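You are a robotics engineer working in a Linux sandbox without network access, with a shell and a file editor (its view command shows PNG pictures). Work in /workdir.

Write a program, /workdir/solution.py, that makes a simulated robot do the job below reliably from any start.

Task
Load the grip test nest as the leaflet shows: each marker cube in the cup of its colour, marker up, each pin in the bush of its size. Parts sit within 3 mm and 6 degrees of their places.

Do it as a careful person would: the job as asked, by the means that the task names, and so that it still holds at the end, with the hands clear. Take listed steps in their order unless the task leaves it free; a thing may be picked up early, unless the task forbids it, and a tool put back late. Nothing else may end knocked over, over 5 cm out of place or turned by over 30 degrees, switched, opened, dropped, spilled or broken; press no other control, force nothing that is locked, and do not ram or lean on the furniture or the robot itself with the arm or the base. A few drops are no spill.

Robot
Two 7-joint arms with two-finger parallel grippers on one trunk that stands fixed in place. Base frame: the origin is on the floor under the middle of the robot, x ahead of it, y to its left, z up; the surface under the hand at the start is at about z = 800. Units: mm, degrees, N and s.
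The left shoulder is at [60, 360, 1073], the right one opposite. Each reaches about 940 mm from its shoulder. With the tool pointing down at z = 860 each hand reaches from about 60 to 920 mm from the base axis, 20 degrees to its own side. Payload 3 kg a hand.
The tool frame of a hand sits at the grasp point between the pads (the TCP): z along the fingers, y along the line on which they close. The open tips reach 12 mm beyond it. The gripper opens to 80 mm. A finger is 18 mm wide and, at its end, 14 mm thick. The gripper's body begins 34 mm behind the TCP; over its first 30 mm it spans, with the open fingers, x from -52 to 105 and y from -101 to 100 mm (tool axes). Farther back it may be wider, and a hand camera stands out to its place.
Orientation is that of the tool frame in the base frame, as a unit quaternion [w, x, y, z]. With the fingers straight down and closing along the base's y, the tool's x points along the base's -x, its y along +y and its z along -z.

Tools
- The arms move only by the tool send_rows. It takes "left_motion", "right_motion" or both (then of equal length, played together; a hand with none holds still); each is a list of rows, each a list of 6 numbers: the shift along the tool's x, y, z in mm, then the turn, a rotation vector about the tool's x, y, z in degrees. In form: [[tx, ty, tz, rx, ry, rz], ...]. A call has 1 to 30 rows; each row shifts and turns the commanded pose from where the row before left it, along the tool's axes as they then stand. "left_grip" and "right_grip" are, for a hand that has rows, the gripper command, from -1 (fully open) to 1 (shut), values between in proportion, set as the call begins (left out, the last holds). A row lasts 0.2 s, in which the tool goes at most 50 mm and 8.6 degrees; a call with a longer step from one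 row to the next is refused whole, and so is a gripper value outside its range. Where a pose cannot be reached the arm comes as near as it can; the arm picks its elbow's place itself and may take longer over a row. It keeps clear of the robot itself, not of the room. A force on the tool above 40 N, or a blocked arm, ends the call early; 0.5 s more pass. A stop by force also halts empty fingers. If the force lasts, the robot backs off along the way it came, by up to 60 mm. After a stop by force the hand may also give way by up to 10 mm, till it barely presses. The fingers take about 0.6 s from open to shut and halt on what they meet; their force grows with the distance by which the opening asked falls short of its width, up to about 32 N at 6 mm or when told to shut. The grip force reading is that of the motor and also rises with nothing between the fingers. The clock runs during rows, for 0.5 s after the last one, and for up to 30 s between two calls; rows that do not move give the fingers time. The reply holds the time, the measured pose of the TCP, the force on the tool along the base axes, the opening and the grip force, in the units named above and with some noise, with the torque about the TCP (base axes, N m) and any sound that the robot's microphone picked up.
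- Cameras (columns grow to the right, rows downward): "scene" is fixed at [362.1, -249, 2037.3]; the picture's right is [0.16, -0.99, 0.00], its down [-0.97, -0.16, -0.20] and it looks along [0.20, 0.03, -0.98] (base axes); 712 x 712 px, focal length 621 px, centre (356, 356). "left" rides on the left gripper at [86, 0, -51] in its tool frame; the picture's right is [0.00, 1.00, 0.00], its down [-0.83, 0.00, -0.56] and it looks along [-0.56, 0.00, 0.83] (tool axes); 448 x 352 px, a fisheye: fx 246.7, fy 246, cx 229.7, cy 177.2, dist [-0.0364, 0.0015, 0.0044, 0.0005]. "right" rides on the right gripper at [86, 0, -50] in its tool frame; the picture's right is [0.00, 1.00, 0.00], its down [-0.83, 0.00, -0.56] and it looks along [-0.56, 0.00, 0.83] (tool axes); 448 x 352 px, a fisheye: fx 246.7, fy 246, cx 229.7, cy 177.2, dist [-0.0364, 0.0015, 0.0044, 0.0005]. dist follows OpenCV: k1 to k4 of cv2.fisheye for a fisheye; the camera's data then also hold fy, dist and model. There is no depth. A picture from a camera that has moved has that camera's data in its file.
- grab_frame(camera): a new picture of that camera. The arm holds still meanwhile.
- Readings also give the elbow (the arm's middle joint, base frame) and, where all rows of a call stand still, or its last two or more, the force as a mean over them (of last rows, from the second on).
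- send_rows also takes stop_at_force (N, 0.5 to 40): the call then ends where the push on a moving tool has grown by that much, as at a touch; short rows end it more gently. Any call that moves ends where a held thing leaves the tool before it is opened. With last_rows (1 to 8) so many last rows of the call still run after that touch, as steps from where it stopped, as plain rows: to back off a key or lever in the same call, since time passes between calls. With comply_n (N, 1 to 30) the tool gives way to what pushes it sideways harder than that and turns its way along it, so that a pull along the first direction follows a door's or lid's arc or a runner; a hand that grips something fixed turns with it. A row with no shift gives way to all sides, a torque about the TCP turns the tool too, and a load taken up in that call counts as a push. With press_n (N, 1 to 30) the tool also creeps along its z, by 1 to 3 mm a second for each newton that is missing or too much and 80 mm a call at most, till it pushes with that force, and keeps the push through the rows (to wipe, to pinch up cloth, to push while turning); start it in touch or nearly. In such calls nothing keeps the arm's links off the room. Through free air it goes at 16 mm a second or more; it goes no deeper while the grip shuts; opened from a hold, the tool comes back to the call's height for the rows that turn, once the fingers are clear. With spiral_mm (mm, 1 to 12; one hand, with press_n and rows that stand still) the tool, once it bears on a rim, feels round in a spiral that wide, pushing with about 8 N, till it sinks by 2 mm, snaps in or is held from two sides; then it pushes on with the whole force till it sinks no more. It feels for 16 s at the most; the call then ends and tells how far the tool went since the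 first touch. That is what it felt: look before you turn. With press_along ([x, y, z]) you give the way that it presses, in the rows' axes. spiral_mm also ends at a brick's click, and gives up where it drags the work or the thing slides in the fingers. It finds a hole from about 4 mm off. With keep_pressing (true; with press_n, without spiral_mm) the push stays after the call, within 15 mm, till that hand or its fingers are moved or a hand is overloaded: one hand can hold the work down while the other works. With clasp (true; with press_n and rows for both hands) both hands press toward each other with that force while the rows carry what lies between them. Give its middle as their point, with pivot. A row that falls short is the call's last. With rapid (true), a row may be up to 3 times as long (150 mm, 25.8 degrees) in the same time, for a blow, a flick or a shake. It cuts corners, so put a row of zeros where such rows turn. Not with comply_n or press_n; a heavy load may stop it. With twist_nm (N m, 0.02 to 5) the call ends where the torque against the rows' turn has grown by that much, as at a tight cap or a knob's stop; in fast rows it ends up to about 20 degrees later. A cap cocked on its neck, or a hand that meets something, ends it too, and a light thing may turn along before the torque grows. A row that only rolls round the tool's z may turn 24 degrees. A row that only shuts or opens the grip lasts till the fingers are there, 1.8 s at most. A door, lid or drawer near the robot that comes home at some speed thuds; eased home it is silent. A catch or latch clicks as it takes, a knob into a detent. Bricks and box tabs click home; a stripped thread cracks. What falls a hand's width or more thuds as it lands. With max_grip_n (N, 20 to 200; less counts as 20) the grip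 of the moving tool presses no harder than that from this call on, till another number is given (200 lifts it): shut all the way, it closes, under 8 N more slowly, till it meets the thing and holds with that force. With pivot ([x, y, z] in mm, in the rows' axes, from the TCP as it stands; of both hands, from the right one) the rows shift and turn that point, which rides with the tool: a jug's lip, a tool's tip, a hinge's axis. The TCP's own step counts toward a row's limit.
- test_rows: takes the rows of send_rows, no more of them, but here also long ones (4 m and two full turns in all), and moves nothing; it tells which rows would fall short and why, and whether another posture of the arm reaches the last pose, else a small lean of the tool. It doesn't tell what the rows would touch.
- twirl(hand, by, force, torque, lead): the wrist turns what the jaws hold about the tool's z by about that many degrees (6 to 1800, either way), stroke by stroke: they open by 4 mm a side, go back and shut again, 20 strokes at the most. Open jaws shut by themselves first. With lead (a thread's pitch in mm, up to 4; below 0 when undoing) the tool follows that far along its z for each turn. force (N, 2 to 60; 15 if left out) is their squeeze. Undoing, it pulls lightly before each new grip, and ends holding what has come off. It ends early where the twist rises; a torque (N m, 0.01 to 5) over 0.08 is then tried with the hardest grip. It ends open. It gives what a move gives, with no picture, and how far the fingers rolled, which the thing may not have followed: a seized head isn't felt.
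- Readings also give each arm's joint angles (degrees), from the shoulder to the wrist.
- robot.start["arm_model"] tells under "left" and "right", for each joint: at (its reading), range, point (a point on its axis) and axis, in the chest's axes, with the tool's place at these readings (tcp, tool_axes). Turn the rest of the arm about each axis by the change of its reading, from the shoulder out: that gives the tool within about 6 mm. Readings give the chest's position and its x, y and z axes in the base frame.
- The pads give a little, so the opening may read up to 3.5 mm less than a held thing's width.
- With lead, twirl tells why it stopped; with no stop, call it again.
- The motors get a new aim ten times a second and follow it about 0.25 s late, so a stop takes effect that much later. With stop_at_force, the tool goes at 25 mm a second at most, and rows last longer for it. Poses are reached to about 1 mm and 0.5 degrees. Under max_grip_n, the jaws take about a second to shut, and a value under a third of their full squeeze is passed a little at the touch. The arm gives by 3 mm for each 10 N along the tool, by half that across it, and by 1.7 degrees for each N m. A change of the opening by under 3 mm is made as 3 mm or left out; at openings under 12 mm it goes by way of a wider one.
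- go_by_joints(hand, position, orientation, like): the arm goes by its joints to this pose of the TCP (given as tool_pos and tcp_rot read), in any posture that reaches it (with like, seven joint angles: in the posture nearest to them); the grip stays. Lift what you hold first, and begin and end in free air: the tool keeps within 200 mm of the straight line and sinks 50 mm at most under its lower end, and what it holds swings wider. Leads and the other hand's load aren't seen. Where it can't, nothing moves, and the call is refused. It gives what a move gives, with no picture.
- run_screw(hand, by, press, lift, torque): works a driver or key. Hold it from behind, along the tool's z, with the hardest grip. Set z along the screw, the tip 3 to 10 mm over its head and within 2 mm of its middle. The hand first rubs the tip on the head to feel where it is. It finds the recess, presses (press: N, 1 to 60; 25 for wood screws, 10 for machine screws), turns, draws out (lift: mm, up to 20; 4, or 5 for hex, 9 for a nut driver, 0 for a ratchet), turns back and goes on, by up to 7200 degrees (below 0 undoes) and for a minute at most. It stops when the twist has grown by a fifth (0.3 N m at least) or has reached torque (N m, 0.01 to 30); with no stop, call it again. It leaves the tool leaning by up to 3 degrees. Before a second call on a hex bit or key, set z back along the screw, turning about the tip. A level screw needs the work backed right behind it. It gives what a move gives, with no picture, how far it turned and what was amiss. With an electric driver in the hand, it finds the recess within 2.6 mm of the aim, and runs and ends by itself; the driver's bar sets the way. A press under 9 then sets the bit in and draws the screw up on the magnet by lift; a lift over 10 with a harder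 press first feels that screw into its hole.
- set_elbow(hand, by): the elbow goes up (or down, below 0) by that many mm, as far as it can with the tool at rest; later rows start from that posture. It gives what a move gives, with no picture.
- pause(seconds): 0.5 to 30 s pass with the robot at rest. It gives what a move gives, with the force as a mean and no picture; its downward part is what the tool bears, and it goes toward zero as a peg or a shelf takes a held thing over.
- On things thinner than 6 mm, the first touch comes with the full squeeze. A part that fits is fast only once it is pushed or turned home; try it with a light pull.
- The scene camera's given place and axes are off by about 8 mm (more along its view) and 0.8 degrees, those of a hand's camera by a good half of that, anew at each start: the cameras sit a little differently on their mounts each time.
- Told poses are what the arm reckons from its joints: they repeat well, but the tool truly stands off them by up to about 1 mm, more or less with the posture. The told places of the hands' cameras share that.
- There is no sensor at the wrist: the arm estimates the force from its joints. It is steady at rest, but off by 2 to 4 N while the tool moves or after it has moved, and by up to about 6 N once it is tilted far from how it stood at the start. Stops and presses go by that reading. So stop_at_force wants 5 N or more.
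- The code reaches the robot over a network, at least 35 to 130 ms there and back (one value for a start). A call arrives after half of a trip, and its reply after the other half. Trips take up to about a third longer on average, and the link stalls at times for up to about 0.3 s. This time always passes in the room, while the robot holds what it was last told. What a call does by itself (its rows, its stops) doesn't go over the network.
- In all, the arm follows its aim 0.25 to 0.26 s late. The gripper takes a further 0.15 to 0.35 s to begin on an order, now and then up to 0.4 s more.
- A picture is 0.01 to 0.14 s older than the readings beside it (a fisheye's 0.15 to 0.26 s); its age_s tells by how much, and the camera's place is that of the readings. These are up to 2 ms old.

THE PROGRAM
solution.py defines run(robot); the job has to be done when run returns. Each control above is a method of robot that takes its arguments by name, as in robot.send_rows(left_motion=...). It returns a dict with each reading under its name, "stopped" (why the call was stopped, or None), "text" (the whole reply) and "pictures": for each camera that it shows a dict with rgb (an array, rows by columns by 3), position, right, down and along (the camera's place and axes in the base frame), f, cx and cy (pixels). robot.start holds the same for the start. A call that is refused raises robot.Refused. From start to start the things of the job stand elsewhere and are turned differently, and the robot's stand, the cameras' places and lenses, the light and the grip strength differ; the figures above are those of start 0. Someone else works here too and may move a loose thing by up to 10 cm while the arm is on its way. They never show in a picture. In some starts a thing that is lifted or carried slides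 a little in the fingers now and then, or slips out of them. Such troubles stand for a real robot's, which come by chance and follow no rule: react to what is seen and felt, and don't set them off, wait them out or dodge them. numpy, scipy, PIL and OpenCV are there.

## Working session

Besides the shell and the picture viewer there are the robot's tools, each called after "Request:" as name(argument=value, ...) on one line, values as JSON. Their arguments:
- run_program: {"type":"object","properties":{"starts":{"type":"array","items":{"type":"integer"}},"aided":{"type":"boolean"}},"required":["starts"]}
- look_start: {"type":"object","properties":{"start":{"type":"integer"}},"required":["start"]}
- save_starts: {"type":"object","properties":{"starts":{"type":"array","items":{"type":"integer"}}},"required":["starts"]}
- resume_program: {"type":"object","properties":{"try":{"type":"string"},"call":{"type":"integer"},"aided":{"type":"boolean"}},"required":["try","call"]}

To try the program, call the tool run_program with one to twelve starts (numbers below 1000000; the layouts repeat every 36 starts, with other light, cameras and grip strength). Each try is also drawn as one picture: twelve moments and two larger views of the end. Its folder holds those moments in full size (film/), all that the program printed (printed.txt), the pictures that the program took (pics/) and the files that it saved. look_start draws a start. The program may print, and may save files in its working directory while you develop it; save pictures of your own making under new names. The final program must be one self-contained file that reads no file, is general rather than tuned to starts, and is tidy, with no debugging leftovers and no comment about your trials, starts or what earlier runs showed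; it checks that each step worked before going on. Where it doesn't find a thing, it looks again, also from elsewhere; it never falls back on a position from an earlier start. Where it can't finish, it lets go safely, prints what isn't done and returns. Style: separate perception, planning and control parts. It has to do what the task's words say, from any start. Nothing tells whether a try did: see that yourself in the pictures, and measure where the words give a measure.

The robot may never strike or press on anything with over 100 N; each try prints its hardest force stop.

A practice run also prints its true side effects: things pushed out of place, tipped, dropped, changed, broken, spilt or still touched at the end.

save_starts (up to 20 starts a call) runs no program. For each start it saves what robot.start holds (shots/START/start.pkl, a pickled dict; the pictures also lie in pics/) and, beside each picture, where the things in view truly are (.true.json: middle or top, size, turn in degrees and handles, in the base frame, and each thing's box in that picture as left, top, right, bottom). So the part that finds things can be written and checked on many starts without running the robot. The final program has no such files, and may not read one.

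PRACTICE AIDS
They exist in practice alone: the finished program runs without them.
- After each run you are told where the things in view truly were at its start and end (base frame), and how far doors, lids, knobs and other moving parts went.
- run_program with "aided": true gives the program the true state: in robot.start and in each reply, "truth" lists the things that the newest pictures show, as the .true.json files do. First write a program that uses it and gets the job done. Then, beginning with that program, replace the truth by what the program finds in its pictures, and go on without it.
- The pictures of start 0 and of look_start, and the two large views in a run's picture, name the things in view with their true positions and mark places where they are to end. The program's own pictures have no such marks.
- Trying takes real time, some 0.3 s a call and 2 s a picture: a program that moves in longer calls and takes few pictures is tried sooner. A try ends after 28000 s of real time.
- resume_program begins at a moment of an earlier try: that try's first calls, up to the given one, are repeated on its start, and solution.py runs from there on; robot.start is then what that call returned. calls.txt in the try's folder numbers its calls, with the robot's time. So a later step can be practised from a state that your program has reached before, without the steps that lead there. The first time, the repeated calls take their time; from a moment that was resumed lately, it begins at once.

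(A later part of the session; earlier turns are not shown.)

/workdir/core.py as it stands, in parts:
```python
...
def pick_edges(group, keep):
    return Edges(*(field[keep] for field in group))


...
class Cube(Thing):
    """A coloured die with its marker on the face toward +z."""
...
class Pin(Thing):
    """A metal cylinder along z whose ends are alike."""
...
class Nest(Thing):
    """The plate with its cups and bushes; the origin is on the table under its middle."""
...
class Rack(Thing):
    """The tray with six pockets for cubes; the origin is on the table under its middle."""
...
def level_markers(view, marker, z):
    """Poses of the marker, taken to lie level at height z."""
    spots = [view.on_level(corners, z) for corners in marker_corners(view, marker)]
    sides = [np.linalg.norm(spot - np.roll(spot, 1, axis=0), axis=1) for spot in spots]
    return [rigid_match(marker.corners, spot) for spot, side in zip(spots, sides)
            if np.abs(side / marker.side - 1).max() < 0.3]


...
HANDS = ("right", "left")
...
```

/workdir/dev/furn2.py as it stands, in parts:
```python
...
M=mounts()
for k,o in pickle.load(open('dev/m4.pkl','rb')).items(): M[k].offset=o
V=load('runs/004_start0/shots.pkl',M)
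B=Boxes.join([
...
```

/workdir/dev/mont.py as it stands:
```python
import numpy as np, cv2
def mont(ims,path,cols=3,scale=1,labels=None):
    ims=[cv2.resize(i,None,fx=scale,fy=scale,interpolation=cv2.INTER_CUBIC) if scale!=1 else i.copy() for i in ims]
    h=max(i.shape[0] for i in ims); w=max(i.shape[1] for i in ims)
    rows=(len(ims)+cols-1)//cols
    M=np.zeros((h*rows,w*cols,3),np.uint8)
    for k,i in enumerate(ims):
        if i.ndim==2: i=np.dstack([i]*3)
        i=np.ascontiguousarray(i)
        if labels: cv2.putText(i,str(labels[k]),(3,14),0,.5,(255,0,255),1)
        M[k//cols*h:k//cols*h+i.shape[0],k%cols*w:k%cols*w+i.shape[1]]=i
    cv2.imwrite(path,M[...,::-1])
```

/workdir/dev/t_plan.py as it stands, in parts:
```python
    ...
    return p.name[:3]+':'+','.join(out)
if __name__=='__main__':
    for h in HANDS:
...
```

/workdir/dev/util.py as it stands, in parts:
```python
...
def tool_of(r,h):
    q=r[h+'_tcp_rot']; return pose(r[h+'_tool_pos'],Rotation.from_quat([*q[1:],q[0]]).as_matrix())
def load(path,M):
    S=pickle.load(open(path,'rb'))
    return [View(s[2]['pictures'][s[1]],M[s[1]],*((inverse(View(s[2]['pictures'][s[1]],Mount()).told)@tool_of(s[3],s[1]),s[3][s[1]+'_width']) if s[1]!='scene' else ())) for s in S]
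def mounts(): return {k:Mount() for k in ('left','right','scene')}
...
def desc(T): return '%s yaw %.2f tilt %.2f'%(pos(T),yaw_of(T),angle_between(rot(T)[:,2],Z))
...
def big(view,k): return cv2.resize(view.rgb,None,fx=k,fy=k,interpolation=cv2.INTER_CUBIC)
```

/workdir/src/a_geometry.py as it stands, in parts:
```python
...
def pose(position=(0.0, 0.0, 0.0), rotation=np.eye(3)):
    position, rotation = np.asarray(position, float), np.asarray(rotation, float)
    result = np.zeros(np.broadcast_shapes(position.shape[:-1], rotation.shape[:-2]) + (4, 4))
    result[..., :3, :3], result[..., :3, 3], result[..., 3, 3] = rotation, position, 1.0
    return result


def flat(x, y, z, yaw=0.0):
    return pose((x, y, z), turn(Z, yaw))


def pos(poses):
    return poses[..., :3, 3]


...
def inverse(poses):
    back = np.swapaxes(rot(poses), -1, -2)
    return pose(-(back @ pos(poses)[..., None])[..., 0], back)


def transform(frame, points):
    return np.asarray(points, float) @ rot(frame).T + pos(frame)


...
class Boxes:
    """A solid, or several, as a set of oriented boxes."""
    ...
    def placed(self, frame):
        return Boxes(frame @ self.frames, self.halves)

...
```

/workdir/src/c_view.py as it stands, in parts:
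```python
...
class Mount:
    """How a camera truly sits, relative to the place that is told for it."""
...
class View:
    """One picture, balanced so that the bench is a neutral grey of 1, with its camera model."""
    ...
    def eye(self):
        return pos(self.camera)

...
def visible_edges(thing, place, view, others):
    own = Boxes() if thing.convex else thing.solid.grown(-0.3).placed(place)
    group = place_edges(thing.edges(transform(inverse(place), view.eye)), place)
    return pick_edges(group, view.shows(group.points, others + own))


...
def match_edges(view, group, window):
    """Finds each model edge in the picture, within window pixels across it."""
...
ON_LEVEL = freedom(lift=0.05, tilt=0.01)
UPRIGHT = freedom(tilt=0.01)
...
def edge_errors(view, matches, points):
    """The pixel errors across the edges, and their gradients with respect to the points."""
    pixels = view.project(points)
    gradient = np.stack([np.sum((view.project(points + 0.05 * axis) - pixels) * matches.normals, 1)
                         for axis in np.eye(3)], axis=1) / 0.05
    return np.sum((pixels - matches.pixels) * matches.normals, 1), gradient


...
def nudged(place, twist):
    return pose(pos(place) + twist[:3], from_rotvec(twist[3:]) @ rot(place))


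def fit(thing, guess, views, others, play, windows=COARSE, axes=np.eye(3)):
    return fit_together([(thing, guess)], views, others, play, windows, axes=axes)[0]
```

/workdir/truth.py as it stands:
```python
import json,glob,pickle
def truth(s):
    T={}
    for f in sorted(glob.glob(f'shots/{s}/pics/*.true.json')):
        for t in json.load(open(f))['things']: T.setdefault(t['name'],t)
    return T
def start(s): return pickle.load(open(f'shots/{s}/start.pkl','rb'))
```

```bash
cd /workdir && cut -c1-190 runs/006_start0/log.txt | head -120
```

```text
#2 3s r 13 [319.3, -620.1, 1120.0] [-29.9   0.1  -0.1] w 80.0 F [-0.2, 0.3, 0.4] q [-18 -37 -23 144 -14  72  -2]   
#4 6s l 12 [320.1, 620.1, 1120.2] [29.8 -0.3 -0.1] w 80.0 F [0.5, -1.7, -2.0] q [-20 -37 -21 144 -13  71  -3]   
#5 pic scene
   sight bench 1 [ 845.18 -601.35  800.  ] y-89.7 t0.0 m0.91 n71  0.1s
   sight nest 1 [ 627.01 -292.23  799.99] y-102.2 t0.0 m0.89 n353  0.9s
   sight rack 1 [522.37  24.12 799.98] y-87.6 t0.0 m0.74 n122  0.4s
   sight pin block 1 [804.02 281.91 800.  ] y-117.6 t0.0 m0.75 n130  0.1s
   sight blue 1 [ 719.58 -741.44  819.  ] y-91.4 t0.0 m0.82 n84  0.1s
#7 11s r 14 [585.4, -252.0, 963.8] [-43.3   0.    0.3] w 80.0 F [-1.9, 0.4, 1.6] q [  2   6  10 128  -2  46  56]   
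#8 pic right
#10 14s r 10 [567.8, -299.6, 964.8] [ 6.9 -0.1 -0.2] w 80.0 F [-1.1, 0.9, 0.1] q [ -2   2   9 133   0  45   0]   
#11 pic right
#13 17s r 10 [594.5, -342.3, 964.6] [56.6  0.3  0.1] w 80.0 F [-0.6, 0.3, 0.6] q [ -6   6   8 128  -2  46 -54]   
#14 pic right
   sight nest 1 [ 616.37 -292.25  804.33] y-102.4 t0.0 m0.92 n364 d [-10.64  -0.03   4.33  -0.     0.01  -0.26] 0.1s
   sight nest 1 [ 614.83 -293.32  804.3 ] y-102.5 t0.0 m0.88 n348 d [-12.18  -1.09   4.31  -0.     0.01  -0.34] 0.1s
   sight nest 1 [ 614.62 -295.37  804.73] y-102.6 t0.0 m0.93 n369 d [-12.39  -3.15   4.73  -0.     0.    -0.39] 0.1s
   calib True [-1.65 -2.13  5.03 -0.29  0.09  0.15]
#16 21s r 15 [319.6, -620.4, 1118.9] [-30.1   0.1  -0.3] w 80.0 F [-0.5, 0.0, -0.1] q [-35 -34  -9 144  -5  70 -10]   
#18 26s l 18 [515.5, 115.7, 992.1] [-83.1  -0.2   0.4] w 80.0 F [0.6, -0.6, -1.1] q [ 27   0   1 130   0  49 -55]   
#19 pic left
#21 28s l 10 [471.2, 90.5, 991.4] [-33.2  -0.1  -0.1] w 80.0 F [1.6, -0.6, 0.7] q [ 29  -4   5 136   0  48   0]   
#22 pic left
#24 31s l 10 [464.1, 39.9, 991.0] [16.7 -0.2 -0.1] w 80.0 F [0.9, 0.6, 0.8] q [ 30   0   9 131   0  49  55]   
#25 pic left
   sight yellow 1 [546.63  93.73 821.96] y-88.6 t0.0 m0.84 n76 d [-5.98  2.3  -5.02  0.   -0.   -1.02] 0.1s
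   sight yellow 1 [544.17  95.76 823.41] y-88.4 t0.0 m0.81 n74 d [-8.43  4.33 -3.57  0.   -0.   -0.78] 0.1s
   sight yellow 1 [541.93  95.47 823.4 ] y-89.0 t0.0 m0.84 n91 d [-10.67   4.03  -3.59   0.    -0.    -1.37] 0.1s
   sight rack 3 [511.43  23.27 800.27] y-87.4 t0.0 m0.63 n259 d [-10.94  -0.85   0.28  -0.01  -0.01   0.25] 0.8s
   sight red 3 [475.93  90.02 827.24] y-88.6 t0.0 m0.97 n242 d [ 0.5   2.32 -0.01 -0.    0.   -1.26] 0.1s
   sight rack 3 [511.41  23.11 800.34] y-87.4 t0.0 m0.65 n265 d [-0.02 -0.16  0.08 -0.   -0.   -0.03] 0.8s
   sight green 3 [478.73  22.52 827.35] y-87.7 t0.0 m0.91 n227 d [ 0.29  0.9   0.01  0.    0.   -0.3 ] 0.1s
   sight rack 3 [511.39  23.12 800.42] y-87.4 t0.0 m0.65 n265 d [-0.02  0.01  0.07 -0.   -0.   -0.01] 1.1s
   sight orange 3 [546.2   25.27 827.42] y-87.9 t0.0 m0.95 n231 d [ 1.84  0.64 -0.01 -0.    0.   -0.54] 0.1s
   calib True [-3.71  2.37 -2.53 -0.16  0.19 -0.08]
   sight nest 1 [ 626.97 -292.22  800.03] y-102.2 t0.1 m0.89 n353 d [10.2   2.18 -0.01  0.    0.    0.45] 0.1s
   calib scene [  0.44   8.32 -12.7   -0.09  -0.02   0.31]
   sight bench 1 [ 834.28 -607.26  800.  ] y-89.9 t0.0 m0.92 n72 d [-10.9   -5.92  -0.    -0.     0.    -0.25] 0.0s
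   sight rack 1 [512.5   24.62 800.42] y-87.9 t0.0 m0.80 n126 d [ 1.11  1.49 -0.    0.   -0.   -0.54] 0.1s
   sight pin block 1 [797.81 283.49 800.  ] y-117.8 t0.0 m0.82 n161 d [-6.21  1.58 -0.   -0.   -0.   -0.17] 0.1s
   sight blue 1 [ 707.17 -747.95  819.  ] y-92.2 t0.0 m0.86 n88 d [-12.42  -6.5   -0.    -0.    -0.    -0.73] 0.0s
#27 39s l 17 [320.6, 620.7, 1120.2] [29.9  0.3  0.1] w 80.0 F [0.6, -1.7, -1.1] q [ -2 -42 -35 143 -24  76   7]   
#28 pic scene
   sight nest 1 [ 616.65 -294.7   800.04] y-102.4 t0.1 m0.94 n370 d [-0.12 -0.3   0.    0.    0.    0.18] 0.1s
   sight rack 1 [512.5   24.63 800.42] y-88.0 t0.0 m0.80 n126 d [-0.    0.01 -0.   -0.   -0.   -0.01] 0.0s
   sight pin block 1 [797.76 283.44 800.  ] y-117.8 t0.0 m0.83 n159 d [-0.06 -0.05 -0.   -0.   -0.    0.  ] 0.0s
PLAN blue right seat=True cost 0.8 0.0s
#30 42s r 13 [708.7, -747.2, 919.0] [-1.8 -0.   0.3] w 49.9 F [-1.6, 0.1, 1.6] q [-28  47  -4  70   3  63 -30] ['right_grip']  
#31 pic right
   sight blue 1 [ 708.41 -746.31  816.73] y-92.9 t0.1 m0.94 n87 d [ 1.24  1.63 -2.27  0.01  0.11 -0.77] 0.0s
#32 44s r 6 [708.5, -745.8, 856.2] [-2.9  0.1  0.2] w 49.9 F [-1.0, 0.9, 1.2] q [-28  52  -4  71   3  57 -29]   
#33 46s r 3 [708.7, -746.8, 855.9] [-2.9  0.2 -0.3] w 49.9 F [-1.0, 0.1, 1.7] q [-28  52  -4  70   4  58 -30]   
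#34 48s r 10 [708.7, -746.8, 827.7] [-2.9  0.2 -0.3] w 49.9 F [-0.6, -0.2, 0.7] q [-28  55  -4  70   4  56 -30] ['stop_at_force']  
#35 50s r 6 [708.8, -746.4, 827.9] [-3.2  0.1  0.1] w 37.5 F [-1.0, 0.8, 0.7] q [-28  55  -4  70   4  55 -29] ['right_grip']  
#36 52s r 5 [708.4, -746.3, 864.0] [-3.2  0.1  0.1] w 37.5 F [0.3, 0.6, 0.8] q [-28  51  -4  71   4  58 -29]   
#38 56s r 19 [591.9, -288.8, 904.3] [32.6 -0.3 -0. ] w 37.5 F [-0.6, -0.3, 0.2] q [ -3  12  11 130  -4  38 -22]   
#39 pic right
   held blue [ 0.76 -0.29  8.45] d [ 0.5  -0.29 -2.52 -0.24  0.76  0.2 ] m0.94 n87 0.2s
   sight nest 1 [ 616.89 -294.32  799.96] y-102.6 t0.1 m0.89 n232 d [ 0.12  0.08 -0.08 -0.03 -0.02  0.04] 0.1s
#40 58s r 4 [591.9, -288.5, 889.3] [32.6 -0.2  0.1] w 37.5 F [-0.3, -0.3, 1.1] q [ -3  14  11 130  -4  36 -22]   
#41 59s r 3 [592.6, -288.5, 890.2] [32.6 -0.7  0.2] w 37.5 F [-0.3, 0.7, -0.1] q [ -3  14  11 130  -4  35 -22]   
#42 pic right
   held blue [ 0.92 -0.29  8.41] d [ 0.16  0.   -0.05 -0.02  0.09 -0.  ] m0.89 n83 0.2s
   sight nest 1 [ 616.84 -294.25  800.09] y-102.6 t0.1 m0.88 n223 d [-0.05  0.06  0.14  0.02 -0.01  0.01] 0.1s
#43 61s r 3 [592.6, -288.0, 886.8] [32.6 -0.7  0.2] w 37.5 F [-1.3, 0.0, 0.2] q [ -3  14  11 130  -4  35 -22]   
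#44 62s r 3 [592.5, -287.8, 887.9] [32.6 -0.7  0.2] w 37.5 F [-1.0, 0.5, -0.3] q [ -3  14  11 130  -4  35 -22]   
#45 65s r 9 [593.1, -287.9, 870.2] [32.6 -0.7  0.2] w 37.5 F [-0.4, 0.1, 1.7] q [ -3  17  10 130  -5  32 -21] ['stop_at_force'] stopped in row 9 (right hand): the force on the tool changed 
#46 66s r 4 [593.1, -287.9, 870.1] [32.6 -0.7  0.2] w 49.6 F [-0.7, -0.2, 1.2] q [ -3  17  10 130  -5  32 -21] ['right_grip']  
#47 68s r 7 [592.6, -287.2, 934.6] [32.6 -0.7  0.2] w 49.6 F [-0.5, 0.7, 1.0] q [ -3   9  11 130  -2  41 -23]   
#48 pic right
   sight nest 1 [ 616.87 -294.4   800.15] y-102.6 t0.1 m0.91 n297 d [ 0.03 -0.14  0.05  0.01  0.03 -0.  ] 0.1s
   sight blue 1 [ 593.21 -288.61  859.21] y-57.2 t0.7 m0.86 n69 d [ 1.14  0.26 -1.97 -0.02  0.63  0.35] 0.0s
   CHECK blue [2.29 0.72]
#50 72s r 14 [318.1, -618.8, 1119.8] [-30.1  -0.2   0.2] w 49.6 F [-1.9, 0.2, 0.2] q [-32 -36 -11 145  -7  70  -9]   
#51 pic scene
   sight nest 1 [ 616.59 -294.73  800.15] y-102.4 t0.1 m0.93 n335 d [-0.28 -0.33  0.    0.    0.    0.15] 0.1s
   sight rack 1 [512.5   24.62 800.42] y-87.9 t0.0 m0.80 n125 d [-0.  0. -0. -0. -0.  0.] 0.0s
   sight pin block 1 [797.88 283.53 800.  ] y-117.8 t0.0 m0.83 n176 d [ 0.07  0.04 -0.    0.   -0.   -0.02] 0.0s
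PLAN yellow right seat=True cost 4.0 0.1s
#53 77s r 20 [537.4, 94.9, 919.1] [ 0.7 -0.2 -0.2] w 49.6 F [-1.6, 0.3, 0.6] q [ 13  34  35 101 -24  53  58] ['right_grip']  
#54 pic right
   sight rack 1 [513.65  25.04 799.39] y-87.9 t0.1 m0.84 n88 d [ 1.15  0.42 -1.03 -0.04  0.04  0.03] 0.0s
   sight yellow 1 [545.5   92.25 825.59] y-88.9 t0.1 m0.84 n84 d [ 7.53 -2.4  -0.72  0.06  0.06  0.56] 0.1s
PLAN yellow right seat=True cost 5.3 0.1s
#56 79s r 3 [546.4, 92.1, 921.7] [ 0.7  0.2 -0.1] w 49.6 F [-0.9, 0.1, 1.1] q [ 13  35  35  99 -23  54  56] ['right_grip']  
#57 pic right
   sight rack 1 [513.25  25.28 799.29] y-87.8 t0.1 m0.87 n93 d [-0.4   0.25 -0.1  -0.04  0.01  0.06] 0.0s
   sight yellow 1 [545.23  92.66 824.87] y-89.2 t0.2 m0.92 n82 d [ 0.2   0.11 -0.56 -0.01  0.11 -0.27] 0.0s
#58 81s r 6 [544.8, 92.5, 866.6] [1.3 0.2 0.5] w 49.6 F [-1.0, 0.1, 1.9] q [ 15  40  32 100 -26  49  58]   
#59 82s r 3 [545.7, 92.6, 866.8] [ 0.7 -0.2 -0.2] w 49.6 F [-0.7, -0.2, 0.7] q [ 15  39  32 100 -26  48  58]   
#60 85s r 10 [545.2, 93.0, 838.8] [ 0.7  0.3 -0.1] w 49.6 F [-0.6, 0.1, 0.6] q [ 16  42  30  99 -28  46  59] ['stop_at_force']  
#61 87s r 6 [545.1, 93.0, 838.8] [ 0.7  0.3 -0.1] w 37.5 F [-0.9, 0.5, 0.8] q [ 16  42  30  99 -28  46  59] ['right_grip']  
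#62 88s r 5 [545.2, 92.6, 874.9] [ 0.7  0.3 -0.1] w 37.5 F [-0.9, 0.3, 0.4] q [ 15  38  32 100 -25  49  57]   
#64 92s r 16 [664.7, -242.7, 934.1] [17.2  0.3  0.3] w 37.5 F [-0.8, -0.5, 0.7] q [-21  25  34 111 -18  50   6]   
#65 pic right
   held yellow [ 0.39 -0.43 11.94] d [ 0.5  -0.43 -1.99  0.34  0.58 -0.14] m0.94 n93 0.2s
   sight nest 1 [ 616.3  -294.18  799.99] y-102.7 t0.3 m0.94 n235 d [-0.57  0.22 -0.16  0.27  0.02 -0.15] 0.1s
#66 94s r 6 [664.1, -242.0, 877.6] [17.2 -0.6 -0.7] w 37.5 F [-0.9, -0.6, 1.8] q [-19  30  31 113 -21  42   8]   
#67 96s r 3 [665.1, -241.6, 877.4] [17.2 -0.6 -0.7] w 37.5 F [0.3, -0.5, 1.3] q [-19  30  31 112 -22  43   8]   
#68 pic right
   held yellow [ 0.71 -0.47 11.81] d [ 0.32 -0.03 -0.13  0.09  0.1  -0.14] m0.89 n88 0.2s
   sight nest 1 [ 616.68 -293.62  800.25] y-102.5 t0.0 m0.71 n113 d [ 0.38  0.56  0.26 -0.28 -0.14  0.19] 0.5s
#69 98s r 3 [664.8, -241.7, 875.1] [17.2 -0.6 -0.7] w 37.5 F [-0.5, -1.2, 0.1] q [-19  30  31 112 -22  42   8]   
#70 99s r 3 [665.0, -241.1, 874.8] [17.2 -0.6 -0.3] w 37.5 F [-0.8, -0.2, 1.3] q [-18  30  31 112 -22  42   8]   
#71 101s r 9 [665.3, -241.3, 857.0] [17.2 -0.6 -0.1] w 37.5 F [-0.7, -0.8, 1.8] q [-17  32  29 112 -23  41   9] ['stop_at_force'] stopped in row 9 (right hand): the force on the tool changed
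#72 103s r 4 [665.3, -241.3, 856.9] [17.2 -0.6 -0.1] w 49.6 F [-0.8, -0.8, 1.3] q [-17  32  29 112 -23  41   9] ['right_grip']  
#73 105s r 7 [665.0, -240.8, 921.8] [17.2 -0.6 -0.1] w 49.6 F [-1.5, -0.1, 1.3] q [-19  26  32 112 -18  47   6]   
#74 pic right
   sight nest 1 [ 616.26 -293.83  800.02] y-102.5 t0.2 m0.92 n209 d [-0.41 -0.21 -0.24 -0.03  0.19  0.01] 0.1s
   sight yellow 1 [ 665.74 -241.72  843.1 ] y-72.6 t0.3 m0.85 n74 d [ 1.48  0.24 -1.77 -0.1   0.14 -0.06] 0.0s
   CHECK yellow [2.32 0.19]
#76 109s r 15 [320.6, -620.3, 1120.3] [-29.9   0.4  -0. ] w 49.6 F [-1.4, -0.2, 1.2] q [-52 -34   6 144   3  70 -18]   
#77 pic scene
   sight nest 1 [ 616.49 -294.87  800.02] y-102.4 t0.2 m0.92 n298 d [ 0.23 -1.04  0.    0.    0.    0.12] 0.1s
   sight rack 1 [512.62  24.82 799.29] y-88.0 t0.1 m0.85 n140 d [-0.63 -0.47 -0.    0.   -0.   -0.13] 0.0s
   sight pin block 1 [797.83 283.54 800.  ] y-117.9 t0.0 m0.83 n168 d [ 0.01  0.05 -0.    0.   -0.   -0.1 ] 0.0s
PLAN red right seat=True cost 3.7 0.2s
#79 114s r 20 [480.3, 91.8, 918.5] [90.9  0.2 -0. ] w 49.6 F [-1.0, 0.5, 1.4] q [  6  31  45 111 -28  50 -26] ['right_grip']  
#80 pic right
   sight rack 1 [512.98  24.74 799.43] y-88.0 t0.0 m0.85 n63 d [-0.27 -0.55  0.14  0.13 -0.03 -0.15] 0.1s
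```

View /workdir/runs/006_start0/film.png

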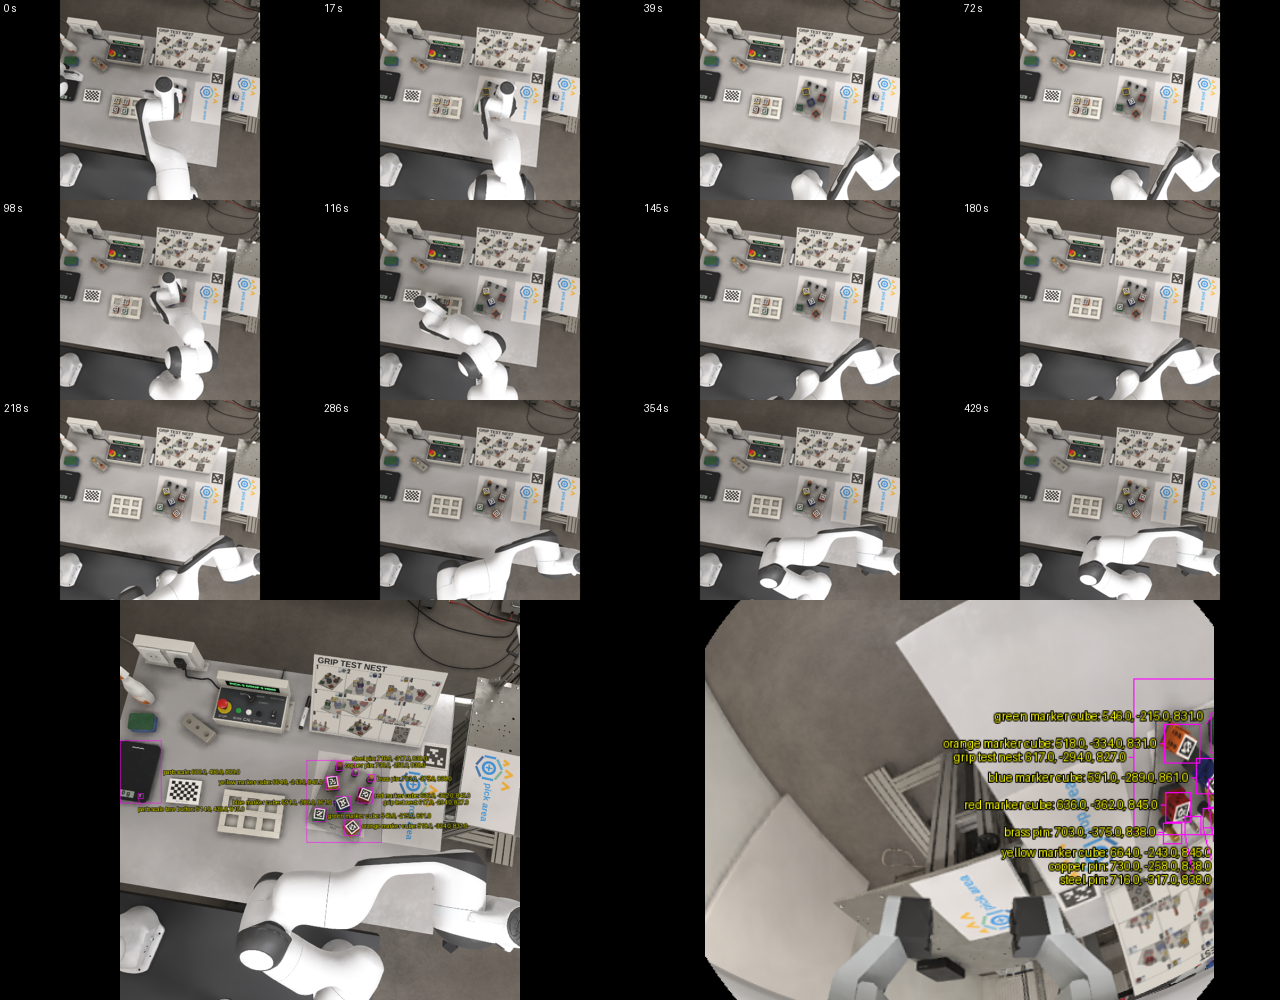

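```bash
cd /workdir && grep -n -A200 'PLAN green' runs/006_start0/log.txt | cut -d- -f2- | grep -E 'PLAN|held|CHECK|SETB|sight (green|copper|steel|brass|orange)|stop_at|spiral|test' | cut -c1-170 | head -60;  grep -E ' r 1[0-9] \[3[12][0-9]' runs/006_start0/log.txt | cut -c1-150; tail -42 runs/006_start0/log.txt | grep -v 'sight nest'| cut -c1-170
```

```text
150:PLAN green left seat=True cost 4.2 0.1s
   sight green 1 [479.6   24.53 830.03] y-87.7 t0.5 m0.85 n74 d [-0.45 -2.39 -1.55  0.11  0.01 -0.06] 0.0s
#106 156s l 10 [479.5, 25.0, 844.1] [-87.4  -0.4  -0.1] w 49.9 F [-0.5, -1.0, 0.5] q [ 54  20 -14 130  10  30 -56] ['stop_at_force']  
   held green [ 2.57 -1.21 13.39] d [ 2.94 -1.21 -0.68  0.07  0.87 -0.13] m0.94 n91 0.2s
   held green [ 2.66 -1.27 13.39] d [ 0.09 -0.07 -0.    0.17  0.16  0.  ] m0.89 n87 0.2s
#117 171s l 9 [546.3, -214.5, 848.7] [-87.6  -1.6  -0.3] w 37.2 F [1.4, -2.9, 0.8] q [ 57  52 -10  74  11  54 -44] ['stop_at_force'] stopped in row 9 (left hand): the for
   sight green 1 [ 546.05 -214.62  832.86] y-87.5 t0.2 m0.77 n66 d [ 0.63 -1.62 -2.63  0.3  -0.06 -0.35] 0.0s
   CHECK green lost
SETBACK it was not found
   sight green 1 [ 547.65 -216.24  819.  ] y-88.4 t0.0 m0.70 n63  0.1s
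PLAN orange right seat=True cost 3.4 0.2s
   sight orange 1 [546.22  26.91 826.33] y-87.6 t0.4 m0.91 n80 d [-2.11 -0.09 -0.74 -0.19 -0.02  0.67] 0.1s
PLAN orange right seat=True cost 4.2 0.1s
   sight orange 1 [546.16  26.63 826.06] y-87.8 t0.5 m0.93 n82 d [-0.09  0.02 -0.05 -0.14 -0.   -0.26] 0.0s
#132 194s r 10 [545.8, 27.2, 840.8] [91.9  0.1 -0.2] w 49.6 F [-1.8, 0.2, 0.6] q [ -3  42  45 109 -41  46 -28] ['stop_at_force']  
   held orange [-0.54 -0.41 13.53] d [-1.11 -0.41 -1.21  0.33  0.59  0.36] m0.89 n88 0.3s
   held orange [-0.55 -0.43 13.58] d [-0.01 -0.02  0.05  0.1   0.08  0.06] m0.90 n89 0.2s
#143 211s r 9 [518.8, -335.9, 845.4] [47.8 -1.  -0.6] w 37.2 F [-1.0, 1.2, 1.0] q [-46  16  45 145 -23  26 -29] ['stop_at_force'] stopped in row 9 (right hand): the force
   sight orange 1 [ 520.74 -334.78  828.88] y-132.6 t0.7 m0.86 n75 d [ 0.69  0.93 -2.49 -0.42  0.39  0.11] 0.0s
   CHECK orange [2.74 0.59]
PLAN copper left seat=False cost 10.4 0.3s
   sight copper 1 [777.   247.25 838.92] y-135.0 t0.2 m0.77 n36 d [  1.11   0.3   -0.04  -0.     0.   -17.6 ] 0.0s
#155 229s l 10 [777.0, 247.0, 852.5] [-0.2 -0.6 -0.2] w 33.2 F [2.3, -1.2, 0.2] q [ 27  49 -23  82  21  53  -2] ['stop_at_force']  
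   held copper [ 0.09 -1.15 12.89] d [-0.05 -1.15 -0.69 -0.19  2.05  0.  ] m0.80 n49 0.2s
#163 242s l 5 [341.1, -39.5, 846.6] [-60.3  -2.6   0.5] w 20.5 F [-1.2, -0.3, 0.3] q [ 62  13  -7 141   6  23 -10] ['stop_at_force'] stopped in row 3 (left hand): the for
PLAN copper right seat=True cost 0.1 0.5s
   sight copper 1 [343.15 -43.53 830.4 ] y-177.5 t0.1 m0.74 n53 d [ 3.15 -3.53  0.4  -0.07  0.05 17.35] 0.0s
#173 260s r 10 [343.5, -43.7, 844.4] [62.7 -0.1  0.1] w 33.2 F [0.2, 1.3, 2.1] q [-48 -37 104 147  62  41 -57] ['stop_at_force']  
   held copper [-2.42 -0.41 14.07] d [-2.45 -0.41  0.07 -0.01  2.35 -0.  ] m0.83 n35 0.2s
   held copper [-2.14 -0.42 14.09] d [ 0.28 -0.02  0.02  0.18  0.37 -0.01] m0.80 n34 0.1s
#184 278s r 12 [727.8, -258.0, 853.3] [ 2.1 -3.1 -0.1] w 20.5 F [-0.9, 0.7, 1.5] q [-122  -60  118   96   61   60  -26] ['stop_at_force'] stopped in row 11 (right hand): 
   sight copper 1 [ 732.03 -257.84  837.74] y113.6 t2.1 m0.80 n39 d [ 1.94  0.05 -0.52  0.04 -2.23 -8.84] 0.0s
   CHECK copper [2.01 2.24]
PLAN steel left seat=False cost 10.5 0.3s
   sight steel 1 [796.23 284.59 838.05] y-111.0 t0.5 m0.67 n32 d [-0.26 -0.42 -0.02  0.01  0.04  6.58] 0.0s
#196 297s l 10 [795.9, 284.5, 851.6] [24.2  0.5 -0.5] w 24.5 F [1.5, -0.3, 0.1] q [ 22  52 -23  75  22  57  20] ['stop_at_force']  
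   held steel [-0.81 -1.18 12.39] d [-0.35 -1.18 -1.15  0.28  1.99 -0.01] m0.85 n45 0.2s
#204 310s l 5 [340.6, -38.3, 846.0] [-60.   -1.5   0.1] w 12.4 F [-0.5, -0.2, 0.5] q [ 60  13  -4 141   3  24  -7] ['stop_at_force'] stopped in row 3 (left hand): the for
PLAN steel right seat=True cost 0.1 0.5s
   sight steel 1 [342.99 -42.95 829.7 ] y163.5 t0.1 m0.66 n47 d [ 2.99 -2.95 -0.3   0.08  0.   -1.18] 0.0s
#214 328s r 10 [343.3, -42.6, 843.5] [43.4  0.2 -0.2] w 24.5 F [-2.0, 0.3, 0.4] q [-41 -74  96 144  85  74 -47] ['stop_at_force']  
   held steel [ 1.03 -0.29 12.77] d [ 0.61 -0.29 -1.03  0.16 -1.97  0.01] m0.68 n36 0.1s
   held steel [-1.9  -0.37 13.88] d [-2.93 -0.08  1.11 -0.51  5.19  0.02] m0.84 n34 0.2s
#225 346s r 11 [715.1, -317.0, 852.2] [17.3 -2.7  0.3] w 12.4 F [-1.4, 0.4, 1.8] q [-118  -75  103  100   79   73  -52] ['stop_at_force'] stopped in row 11 (right hand): 
   sight steel 1 [ 717.61 -316.88  838.27] y135.4 t1.3 m0.78 n38 d [ 0.91  0.06 -0.31  0.14 -1.23 -1.82] 0.0s
   CHECK steel [0.96 1.23]
PLAN brass left seat=False cost 10.3 0.3s
   sight brass 1 [814.93 321.52 838.58] y-95.4 t0.3 m0.80 n37 d [ 0.56  0.08 -0.04 -0.02  0.   21.81] 0.0s
#237 364s l 10 [814.8, 321.4, 852.6] [25.   0.   0.2] w 28.5 F [-0.6, -1.9, -0.6] q [ 19  55 -24  70  23  59  17] ['stop_at_force']  
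   held brass [-1.87 -1.1  13.6 ] d [-1.68 -1.1  -0.43 -0.05  2.02  0.  ] m0.82 n50 0.2s
#245 378s l 5 [340.0, -37.8, 847.1] [-60.3  -2.2   0.3] w 16.7 F [-1.7, -0.1, 0.6] q [ 62  13  -6 142   5  23  -9] ['stop_at_force'] stopped in row 4 (left hand): the for
PLAN brass right seat=True cost 0.1 0.5s
   sight brass 1 [342.67 -42.85 830.27] y-159.2 t0.1 m0.71 n51 d [ 2.67 -2.85  0.27 -0.06  0.03 21.15] 0.0s
#255 396s r 10 [342.4, -42.8, 844.4] [65.8 -0.2 -0.1] w 28.5 F [-1.2, 1.6, 0.8] q [-40 -78  95 144  87  78 -69] ['stop_at_force']  
#2 3s r 13 [319.3, -620.1, 1120.0] [-29.9   0.1  -0.1] w 80.0 F [-0.2, 0.3, 0.4] q [-18 -37 -23 144 -14  72  -2]   
#16 21s r 15 [319.6, -620.4, 1118.9] [-30.1   0.1  -0.3] w 80.0 F [-0.5, 0.0, -0.1] q [-35 -34  -9 144  -5  70 -10]   
#50 72s r 14 [318.1, -618.8, 1119.8] [-30.1  -0.2   0.2] w 49.6 F [-1.9, 0.2, 0.2] q [-32 -36 -11 145  -7  70  -9]   
#76 109s r 15 [320.6, -620.3, 1120.3] [-29.9   0.4  -0. ] w 49.6 F [-1.4, -0.2, 1.2] q [-52 -34   6 144   3  70 -18]   
#99 145s r 18 [319.5, -619.6, 1119.5] [-30.3   0.1  -0.1] w 49.6 F [-0.2, -0.8, 1.4] q [-65 -36  17 144  10  71 -24]   
#148 218s r 14 [319.7, -620.3, 1120.6] [-29.9  -0.    0.1] w 50.2 F [-0.1, -0.2, 0.9] q [-75 -38  25 144  16  72 -30]   
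#189 286s r 16 [319.9, -620.3, 1119.9] [-29.7  -0.3   0.2] w 32.5 F [-0.9, 0.4, 0.4] q [-98 -48  42 142  31  79 -44]   
#230 354s r 15 [321.8, -620.5, 1120.7] [-29.8   0.1   0.1] w 24.5 F [-1.5, 1.0, 1.4] q [-116  -63   51  140   44   91  -56]   
#277 429s r 13 [319.0, -619.7, 1120.3] [-29.9  -0.2  -0.3] w 28.5 F [-1.8, 1.0, 1.6] q [-117  -65   51  140   45   93  -58]   
   held brass [-0.37 -0.38 14.21] d [-0.35 -0.38  0.08  0.06 -1.57  0.  ] m0.78 n40 0.2s
#261 407s r 6 [703.9, -375.8, 881.9] [ 1.8  1.  -0. ] w 16.7 F [0.1, 1.0, 0.3] q [-122  -78   96   99   78   82  -41]   
#262 408s r 3 [703.8, -374.5, 882.4] [ 2.4  1.  -0. ] w 16.7 F [-0.9, 0.1, 0.4] q [-122  -78   96   99   78   82  -42]   
#263 pic right
   held brass [-2.36 -0.36 14.77] d [-1.99  0.02  0.56  0.01  5.16 -0.  ] m0.83 n35 0.2s
#264 410s r 4 [700.5, -375.6, 880.2] [ 2.3 -3.3 -0. ] w 16.7 F [-1.7, 0.1, -0.2] q [-119  -78   97  104   82   78  -44]   
#265 411s r 3 [700.3, -374.5, 881.0] [ 2.3 -3.8 -0. ] w 16.7 F [-1.4, -0.5, 0.5] q [-119  -78   97  104   82   78  -44]   
#266 414s r 12 [700.3, -375.0, 853.6] [ 2.2 -3.4 -0.5] w 16.7 F [-2.2, 1.2, 1.6] q [-120  -79  100  104   84   76  -44] ['stop_at_force'] stopped in row 12 (right hand): 
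#267 416s r 4 [700.5, -376.0, 853.7] [ 2.2 -4.  -0.6] w 28.5 F [-0.8, -0.1, 1.4] q [-120  -78  100  104   84   76  -45] ['right_grip']  
#268 418s r 7 [699.9, -376.1, 918.0] [ 2.2 -4.  -0.6] w 28.5 F [-1.0, 0.7, 0.2] q [-118  -74   94  104   79   80  -44]   
#269 pic right
   sight brass 1 [ 704.17 -376.71  838.18] y143.8 t1.7 m0.78 n38 d [ 1.52 -0.03 -0.37 -0.15 -1.94  6.94] 0.0s
   CHECK brass [1.56 1.93]
#271 420s r 8 [581.1, -271.6, 980.7] [-32.9   0.1   0.1] w 28.5 F [-1.9, 0.8, 0.8] q [-92 -74  81 123  72  89  -2]   
#272 pic right
#274 424s r 14 [587.0, -326.2, 980.7] [46.6  0.1 -0. ] w 28.5 F [-0.9, 0.0, 0.0] q [-96 -65  84 123  66  81 -85]   
#275 pic right
   sight blue 2 [ 591.09 -289.71  861.33] y-58.4 t2.0 m0.88 n130 d [-1.69 -1.27  1.9  -0.82  0.79 -0.6 ] 0.0s
   CHECK blue [1.18 1.66]
   sight yellow 2 [ 664.82 -243.26  844.74] y-73.2 t1.3 m0.93 n155 d [-1.47 -0.32  1.55 -0.6   0.54 -0.  ] 0.0s
   CHECK yellow [0.24 0.98]
   sight red 2 [ 636.34 -362.44  845.02] y-103.3 t1.4 m0.91 n148 d [-0.34 -1.86  1.48  0.94  1.25 -0.21] 0.1s
   CHECK red [0.91 1.08]
   sight orange 2 [ 517.76 -334.6   831.55] y-133.3 t0.8 m0.90 n138 d [-1.14 -1.27  2.18  0.69  0.04 -0.23] 0.1s
   CHECK orange [0.65 0.52]
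   sight copper 2 [ 731.69 -258.91  837.77] y131.0 t2.1 m0.86 n45 d [-0.01  0.41  0.69  0.01 -0.18 17.95] 0.1s
   CHECK copper [1.99 2.42]
   sight steel 2 [ 717.44 -317.58  837.7 ] y148.9 t1.8 m0.87 n78 d [ 0.42  0.16  0.27  0.32 -0.87 13.85] 0.1s
   CHECK steel [1.35 2.14]
   sight brass 2 [ 703.61 -376.43  837.96] y156.0 t1.5 m0.91 n84 d [-0.38 -0.18  0.48 -0.22  0.15 12.17] 0.1s
   CHECK brass [1.16 1.79]
#277 429s r 13 [319.0, -619.7, 1120.3] [-29.9  -0.2  -0.3] w 28.5 F [-1.8, 1.0, 1.6] q [-117  -65   51  140   45   93  -58]   
```

```bash
cd /workdir && cat >> dev/util.py <<'E'
import glob,re
def run_dir(n): return glob.glob('/workdir/runs/%03d_*'%n)[0]
def load_rec(n):
    d=run_dir(n); S,C=pickle.load(open(d+'/rec.pkl','rb')); M=mounts(); cam=None
    for l in open(d+'/log.txt'):
        m=re.match(r'#\d+ pic (\w+)',l)
        if m: cam=m.group(1)
        m=re.match(r'\s+calib (\w+) \[(.*)\]',l)
        if m: M['scene' if m.group(1)=='scene' else cam].offset=nudged(np.eye(4),np.array(m.group(2).split(),float))
    tfc={h:inverse(View(S['pictures'][h],Mount()).told)@tool_of(S,h) for h in HANDS}; V={}; last=S
    for i,(name,k,r) in enumerate(C,1):
        if name=='grab_frame':
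            c=k['camera']; V[i]=View(r['pictures'][c],M[c],*((tfc[c],last[c+'_width']) if c!='scene' else ())); V[i].cam=c
        elif isinstance(r,dict) and 'clock' in r: last=r
    return V,M
E
cat > dev/bias.py <<'E'
from util import *
M=mounts()
for k,o in pickle.load(open('dev/m4.pkl','rb')).items(): M[k].offset=o
V=load('runs/004_start0/shots.pkl',M)
def stats(thing,place,views,others=Boxes()):
    for v in views:
        g=visible_edges(thing,place,v,others); out=[]
        loc=transform(inverse(place),g.points)
        if isinstance(thing,Cube):
            mk=np.abs(loc[:,2]-19)<.01; outer=mk&(np.abs(loc[:,:2]).max(1)>14)
            cats={'outer':outer,'inner':mk&~outer,'body':~mk}
        else: cats={'side':np.abs(loc[:,2])<28,'top':loc[:,2]>28,'bottom':loc[:,2]<-28}
        for n,k in cats.items():
            m=match_edges(v,pick_edges(g,k),1.5)
            if len(m.points):
                e=-edge_errors(v,m,m.points)[0]; out.append('%s %.2f±%.2f (%d)'%(n,np.mean(e),e.std(),len(e)))
        print(thing.name,'dist %.0f'%np.linalg.norm(v.eye-pos(place)),*out)
if __name__=='__main__':
  for n in ('yellow','green'):
    c=Cube(n); p=fit(c,level_markers(V[31],c.marker,846)[0]@pose(-19*Z),V[31:35],Boxes(),UPRIGHT).pose; stats(c,p,V[31:35],Rack().solid.placed(flat(513.5,25,800,-87.8)))
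  V,M=load_rec(6)
  for n,p in (('blue',flat(591,-289,861,-58)),('red',flat(636,-362,845,-103))):
    c=Cube(n); vs=[V[272],V[275]]; p=fit(c,p,vs,Boxes(),UPRIGHT).pose; print(desc(p)); stats(c,p,vs,Nest().solid.placed(flat(616.7,-294.3,800,-102.6)))
  c=Cube('blue'); print(desc(fit(c,flat(591,-289,861,-58),[V[48]],Boxes(),UPRIGHT).pose)); stats(c,fit(c,flat(591,-289,861,-58),[V[48]],Boxes(),ON_LEVEL).pose,[V[48]],Nest().solid.placed(flat(616.7,-294.3,800,-102.6)))
  for n,p in (('copper',flat(730,-258,838)),('steel',flat(716,-317,838)),('brass',flat(703,-375,838))):
    c=Pin(n); N=Nest().solid.placed(flat(616.7,-294.3,800,-102.6)); p=fit(c,p,vs,N,UPRIGHT).pose; print(desc(p)); stats(c,p,vs,N)
  mont([big(V[39],4)[560:1360,500:1340],big(V[48],4)[300:1100,500:1340],big(V[263],4)[400:1200,500:1340],big(V[222] if 222 in V else V[219],4)[400:1200,500:1340]],'v/a.png',2)
E
python3 dev/bias.py
```

```text
yellow dist 194 outer -0.67±0.35 (28) inner -0.10±0.38 (38) body 0.25±0.27 (16)
yellow dist 207 outer -0.59±0.16 (28) inner -0.12±0.22 (38) body 0.09±0.37 (16)
yellow dist 205 outer -0.63±0.18 (28) inner -0.14±0.19 (38) body 0.31±0.34 (17)
yellow dist 197 outer -0.66±0.31 (28) inner -0.07±0.32 (38) body 0.33±0.29 (8)
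green dist 179 outer -0.77±0.60 (28) inner -0.10±0.63 (36) body 0.42±0.28 (9)
green dist 164 outer -0.84±0.15 (28) inner -0.09±0.27 (36) body 0.25±0.33 (27)
green dist 171 outer -0.82±0.18 (28) inner -0.12±0.26 (36)
green dist 178 outer -0.75±0.19 (28) inner -0.10±0.29 (36) body 0.60±0.38 (14)
[ 591.63 -289.37  861.29] yaw -58.48 tilt 0.00
blue dist 194 outer -0.61±0.17 (28) inner -0.15±0.21 (32) body 0.47±1.21 (4)
blue dist 202 outer -0.55±0.17 (28) inner -0.13±0.21 (32) body -0.13±0.43 (11)
[ 636.75 -362.51  845.03] yaw -103.21 tilt 0.00
red dist 259 outer -0.42±0.17 (28) inner -0.10±0.26 (36) body 0.18±0.24 (12)
red dist 212 outer -0.53±0.14 (28) inner -0.12±0.16 (36) body 0.09±0.59 (11)
[ 593.92 -288.29  858.63] yaw -57.51 tilt 0.00
blue dist 145 outer -0.66±0.29 (28) inner -0.07±0.29 (32) body 0.25±0.61 (10)
[ 731.6  -259.04  837.24] yaw -12.54 tilt 0.00
copper dist 293 side 0.60±0.15 (23) top 0.04±0.60 (15)
copper dist 305 side 0.25±0.21 (8)
[ 717.02 -317.77  837.47] yaw 12.30 tilt 0.00
steel dist 294 side 0.13±0.63 (23) top -0.13±0.44 (15)
steel dist 275 side 0.13±0.44 (24) top -0.30±0.41 (17)
[ 703.32 -376.46  837.86] yaw 4.63 tilt 0.00
brass dist 308 side 0.39±0.15 (24) top -0.01±0.48 (19)
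brass dist 256 side 0.54±0.20 (24) top -0.02±0.64 (18)
```

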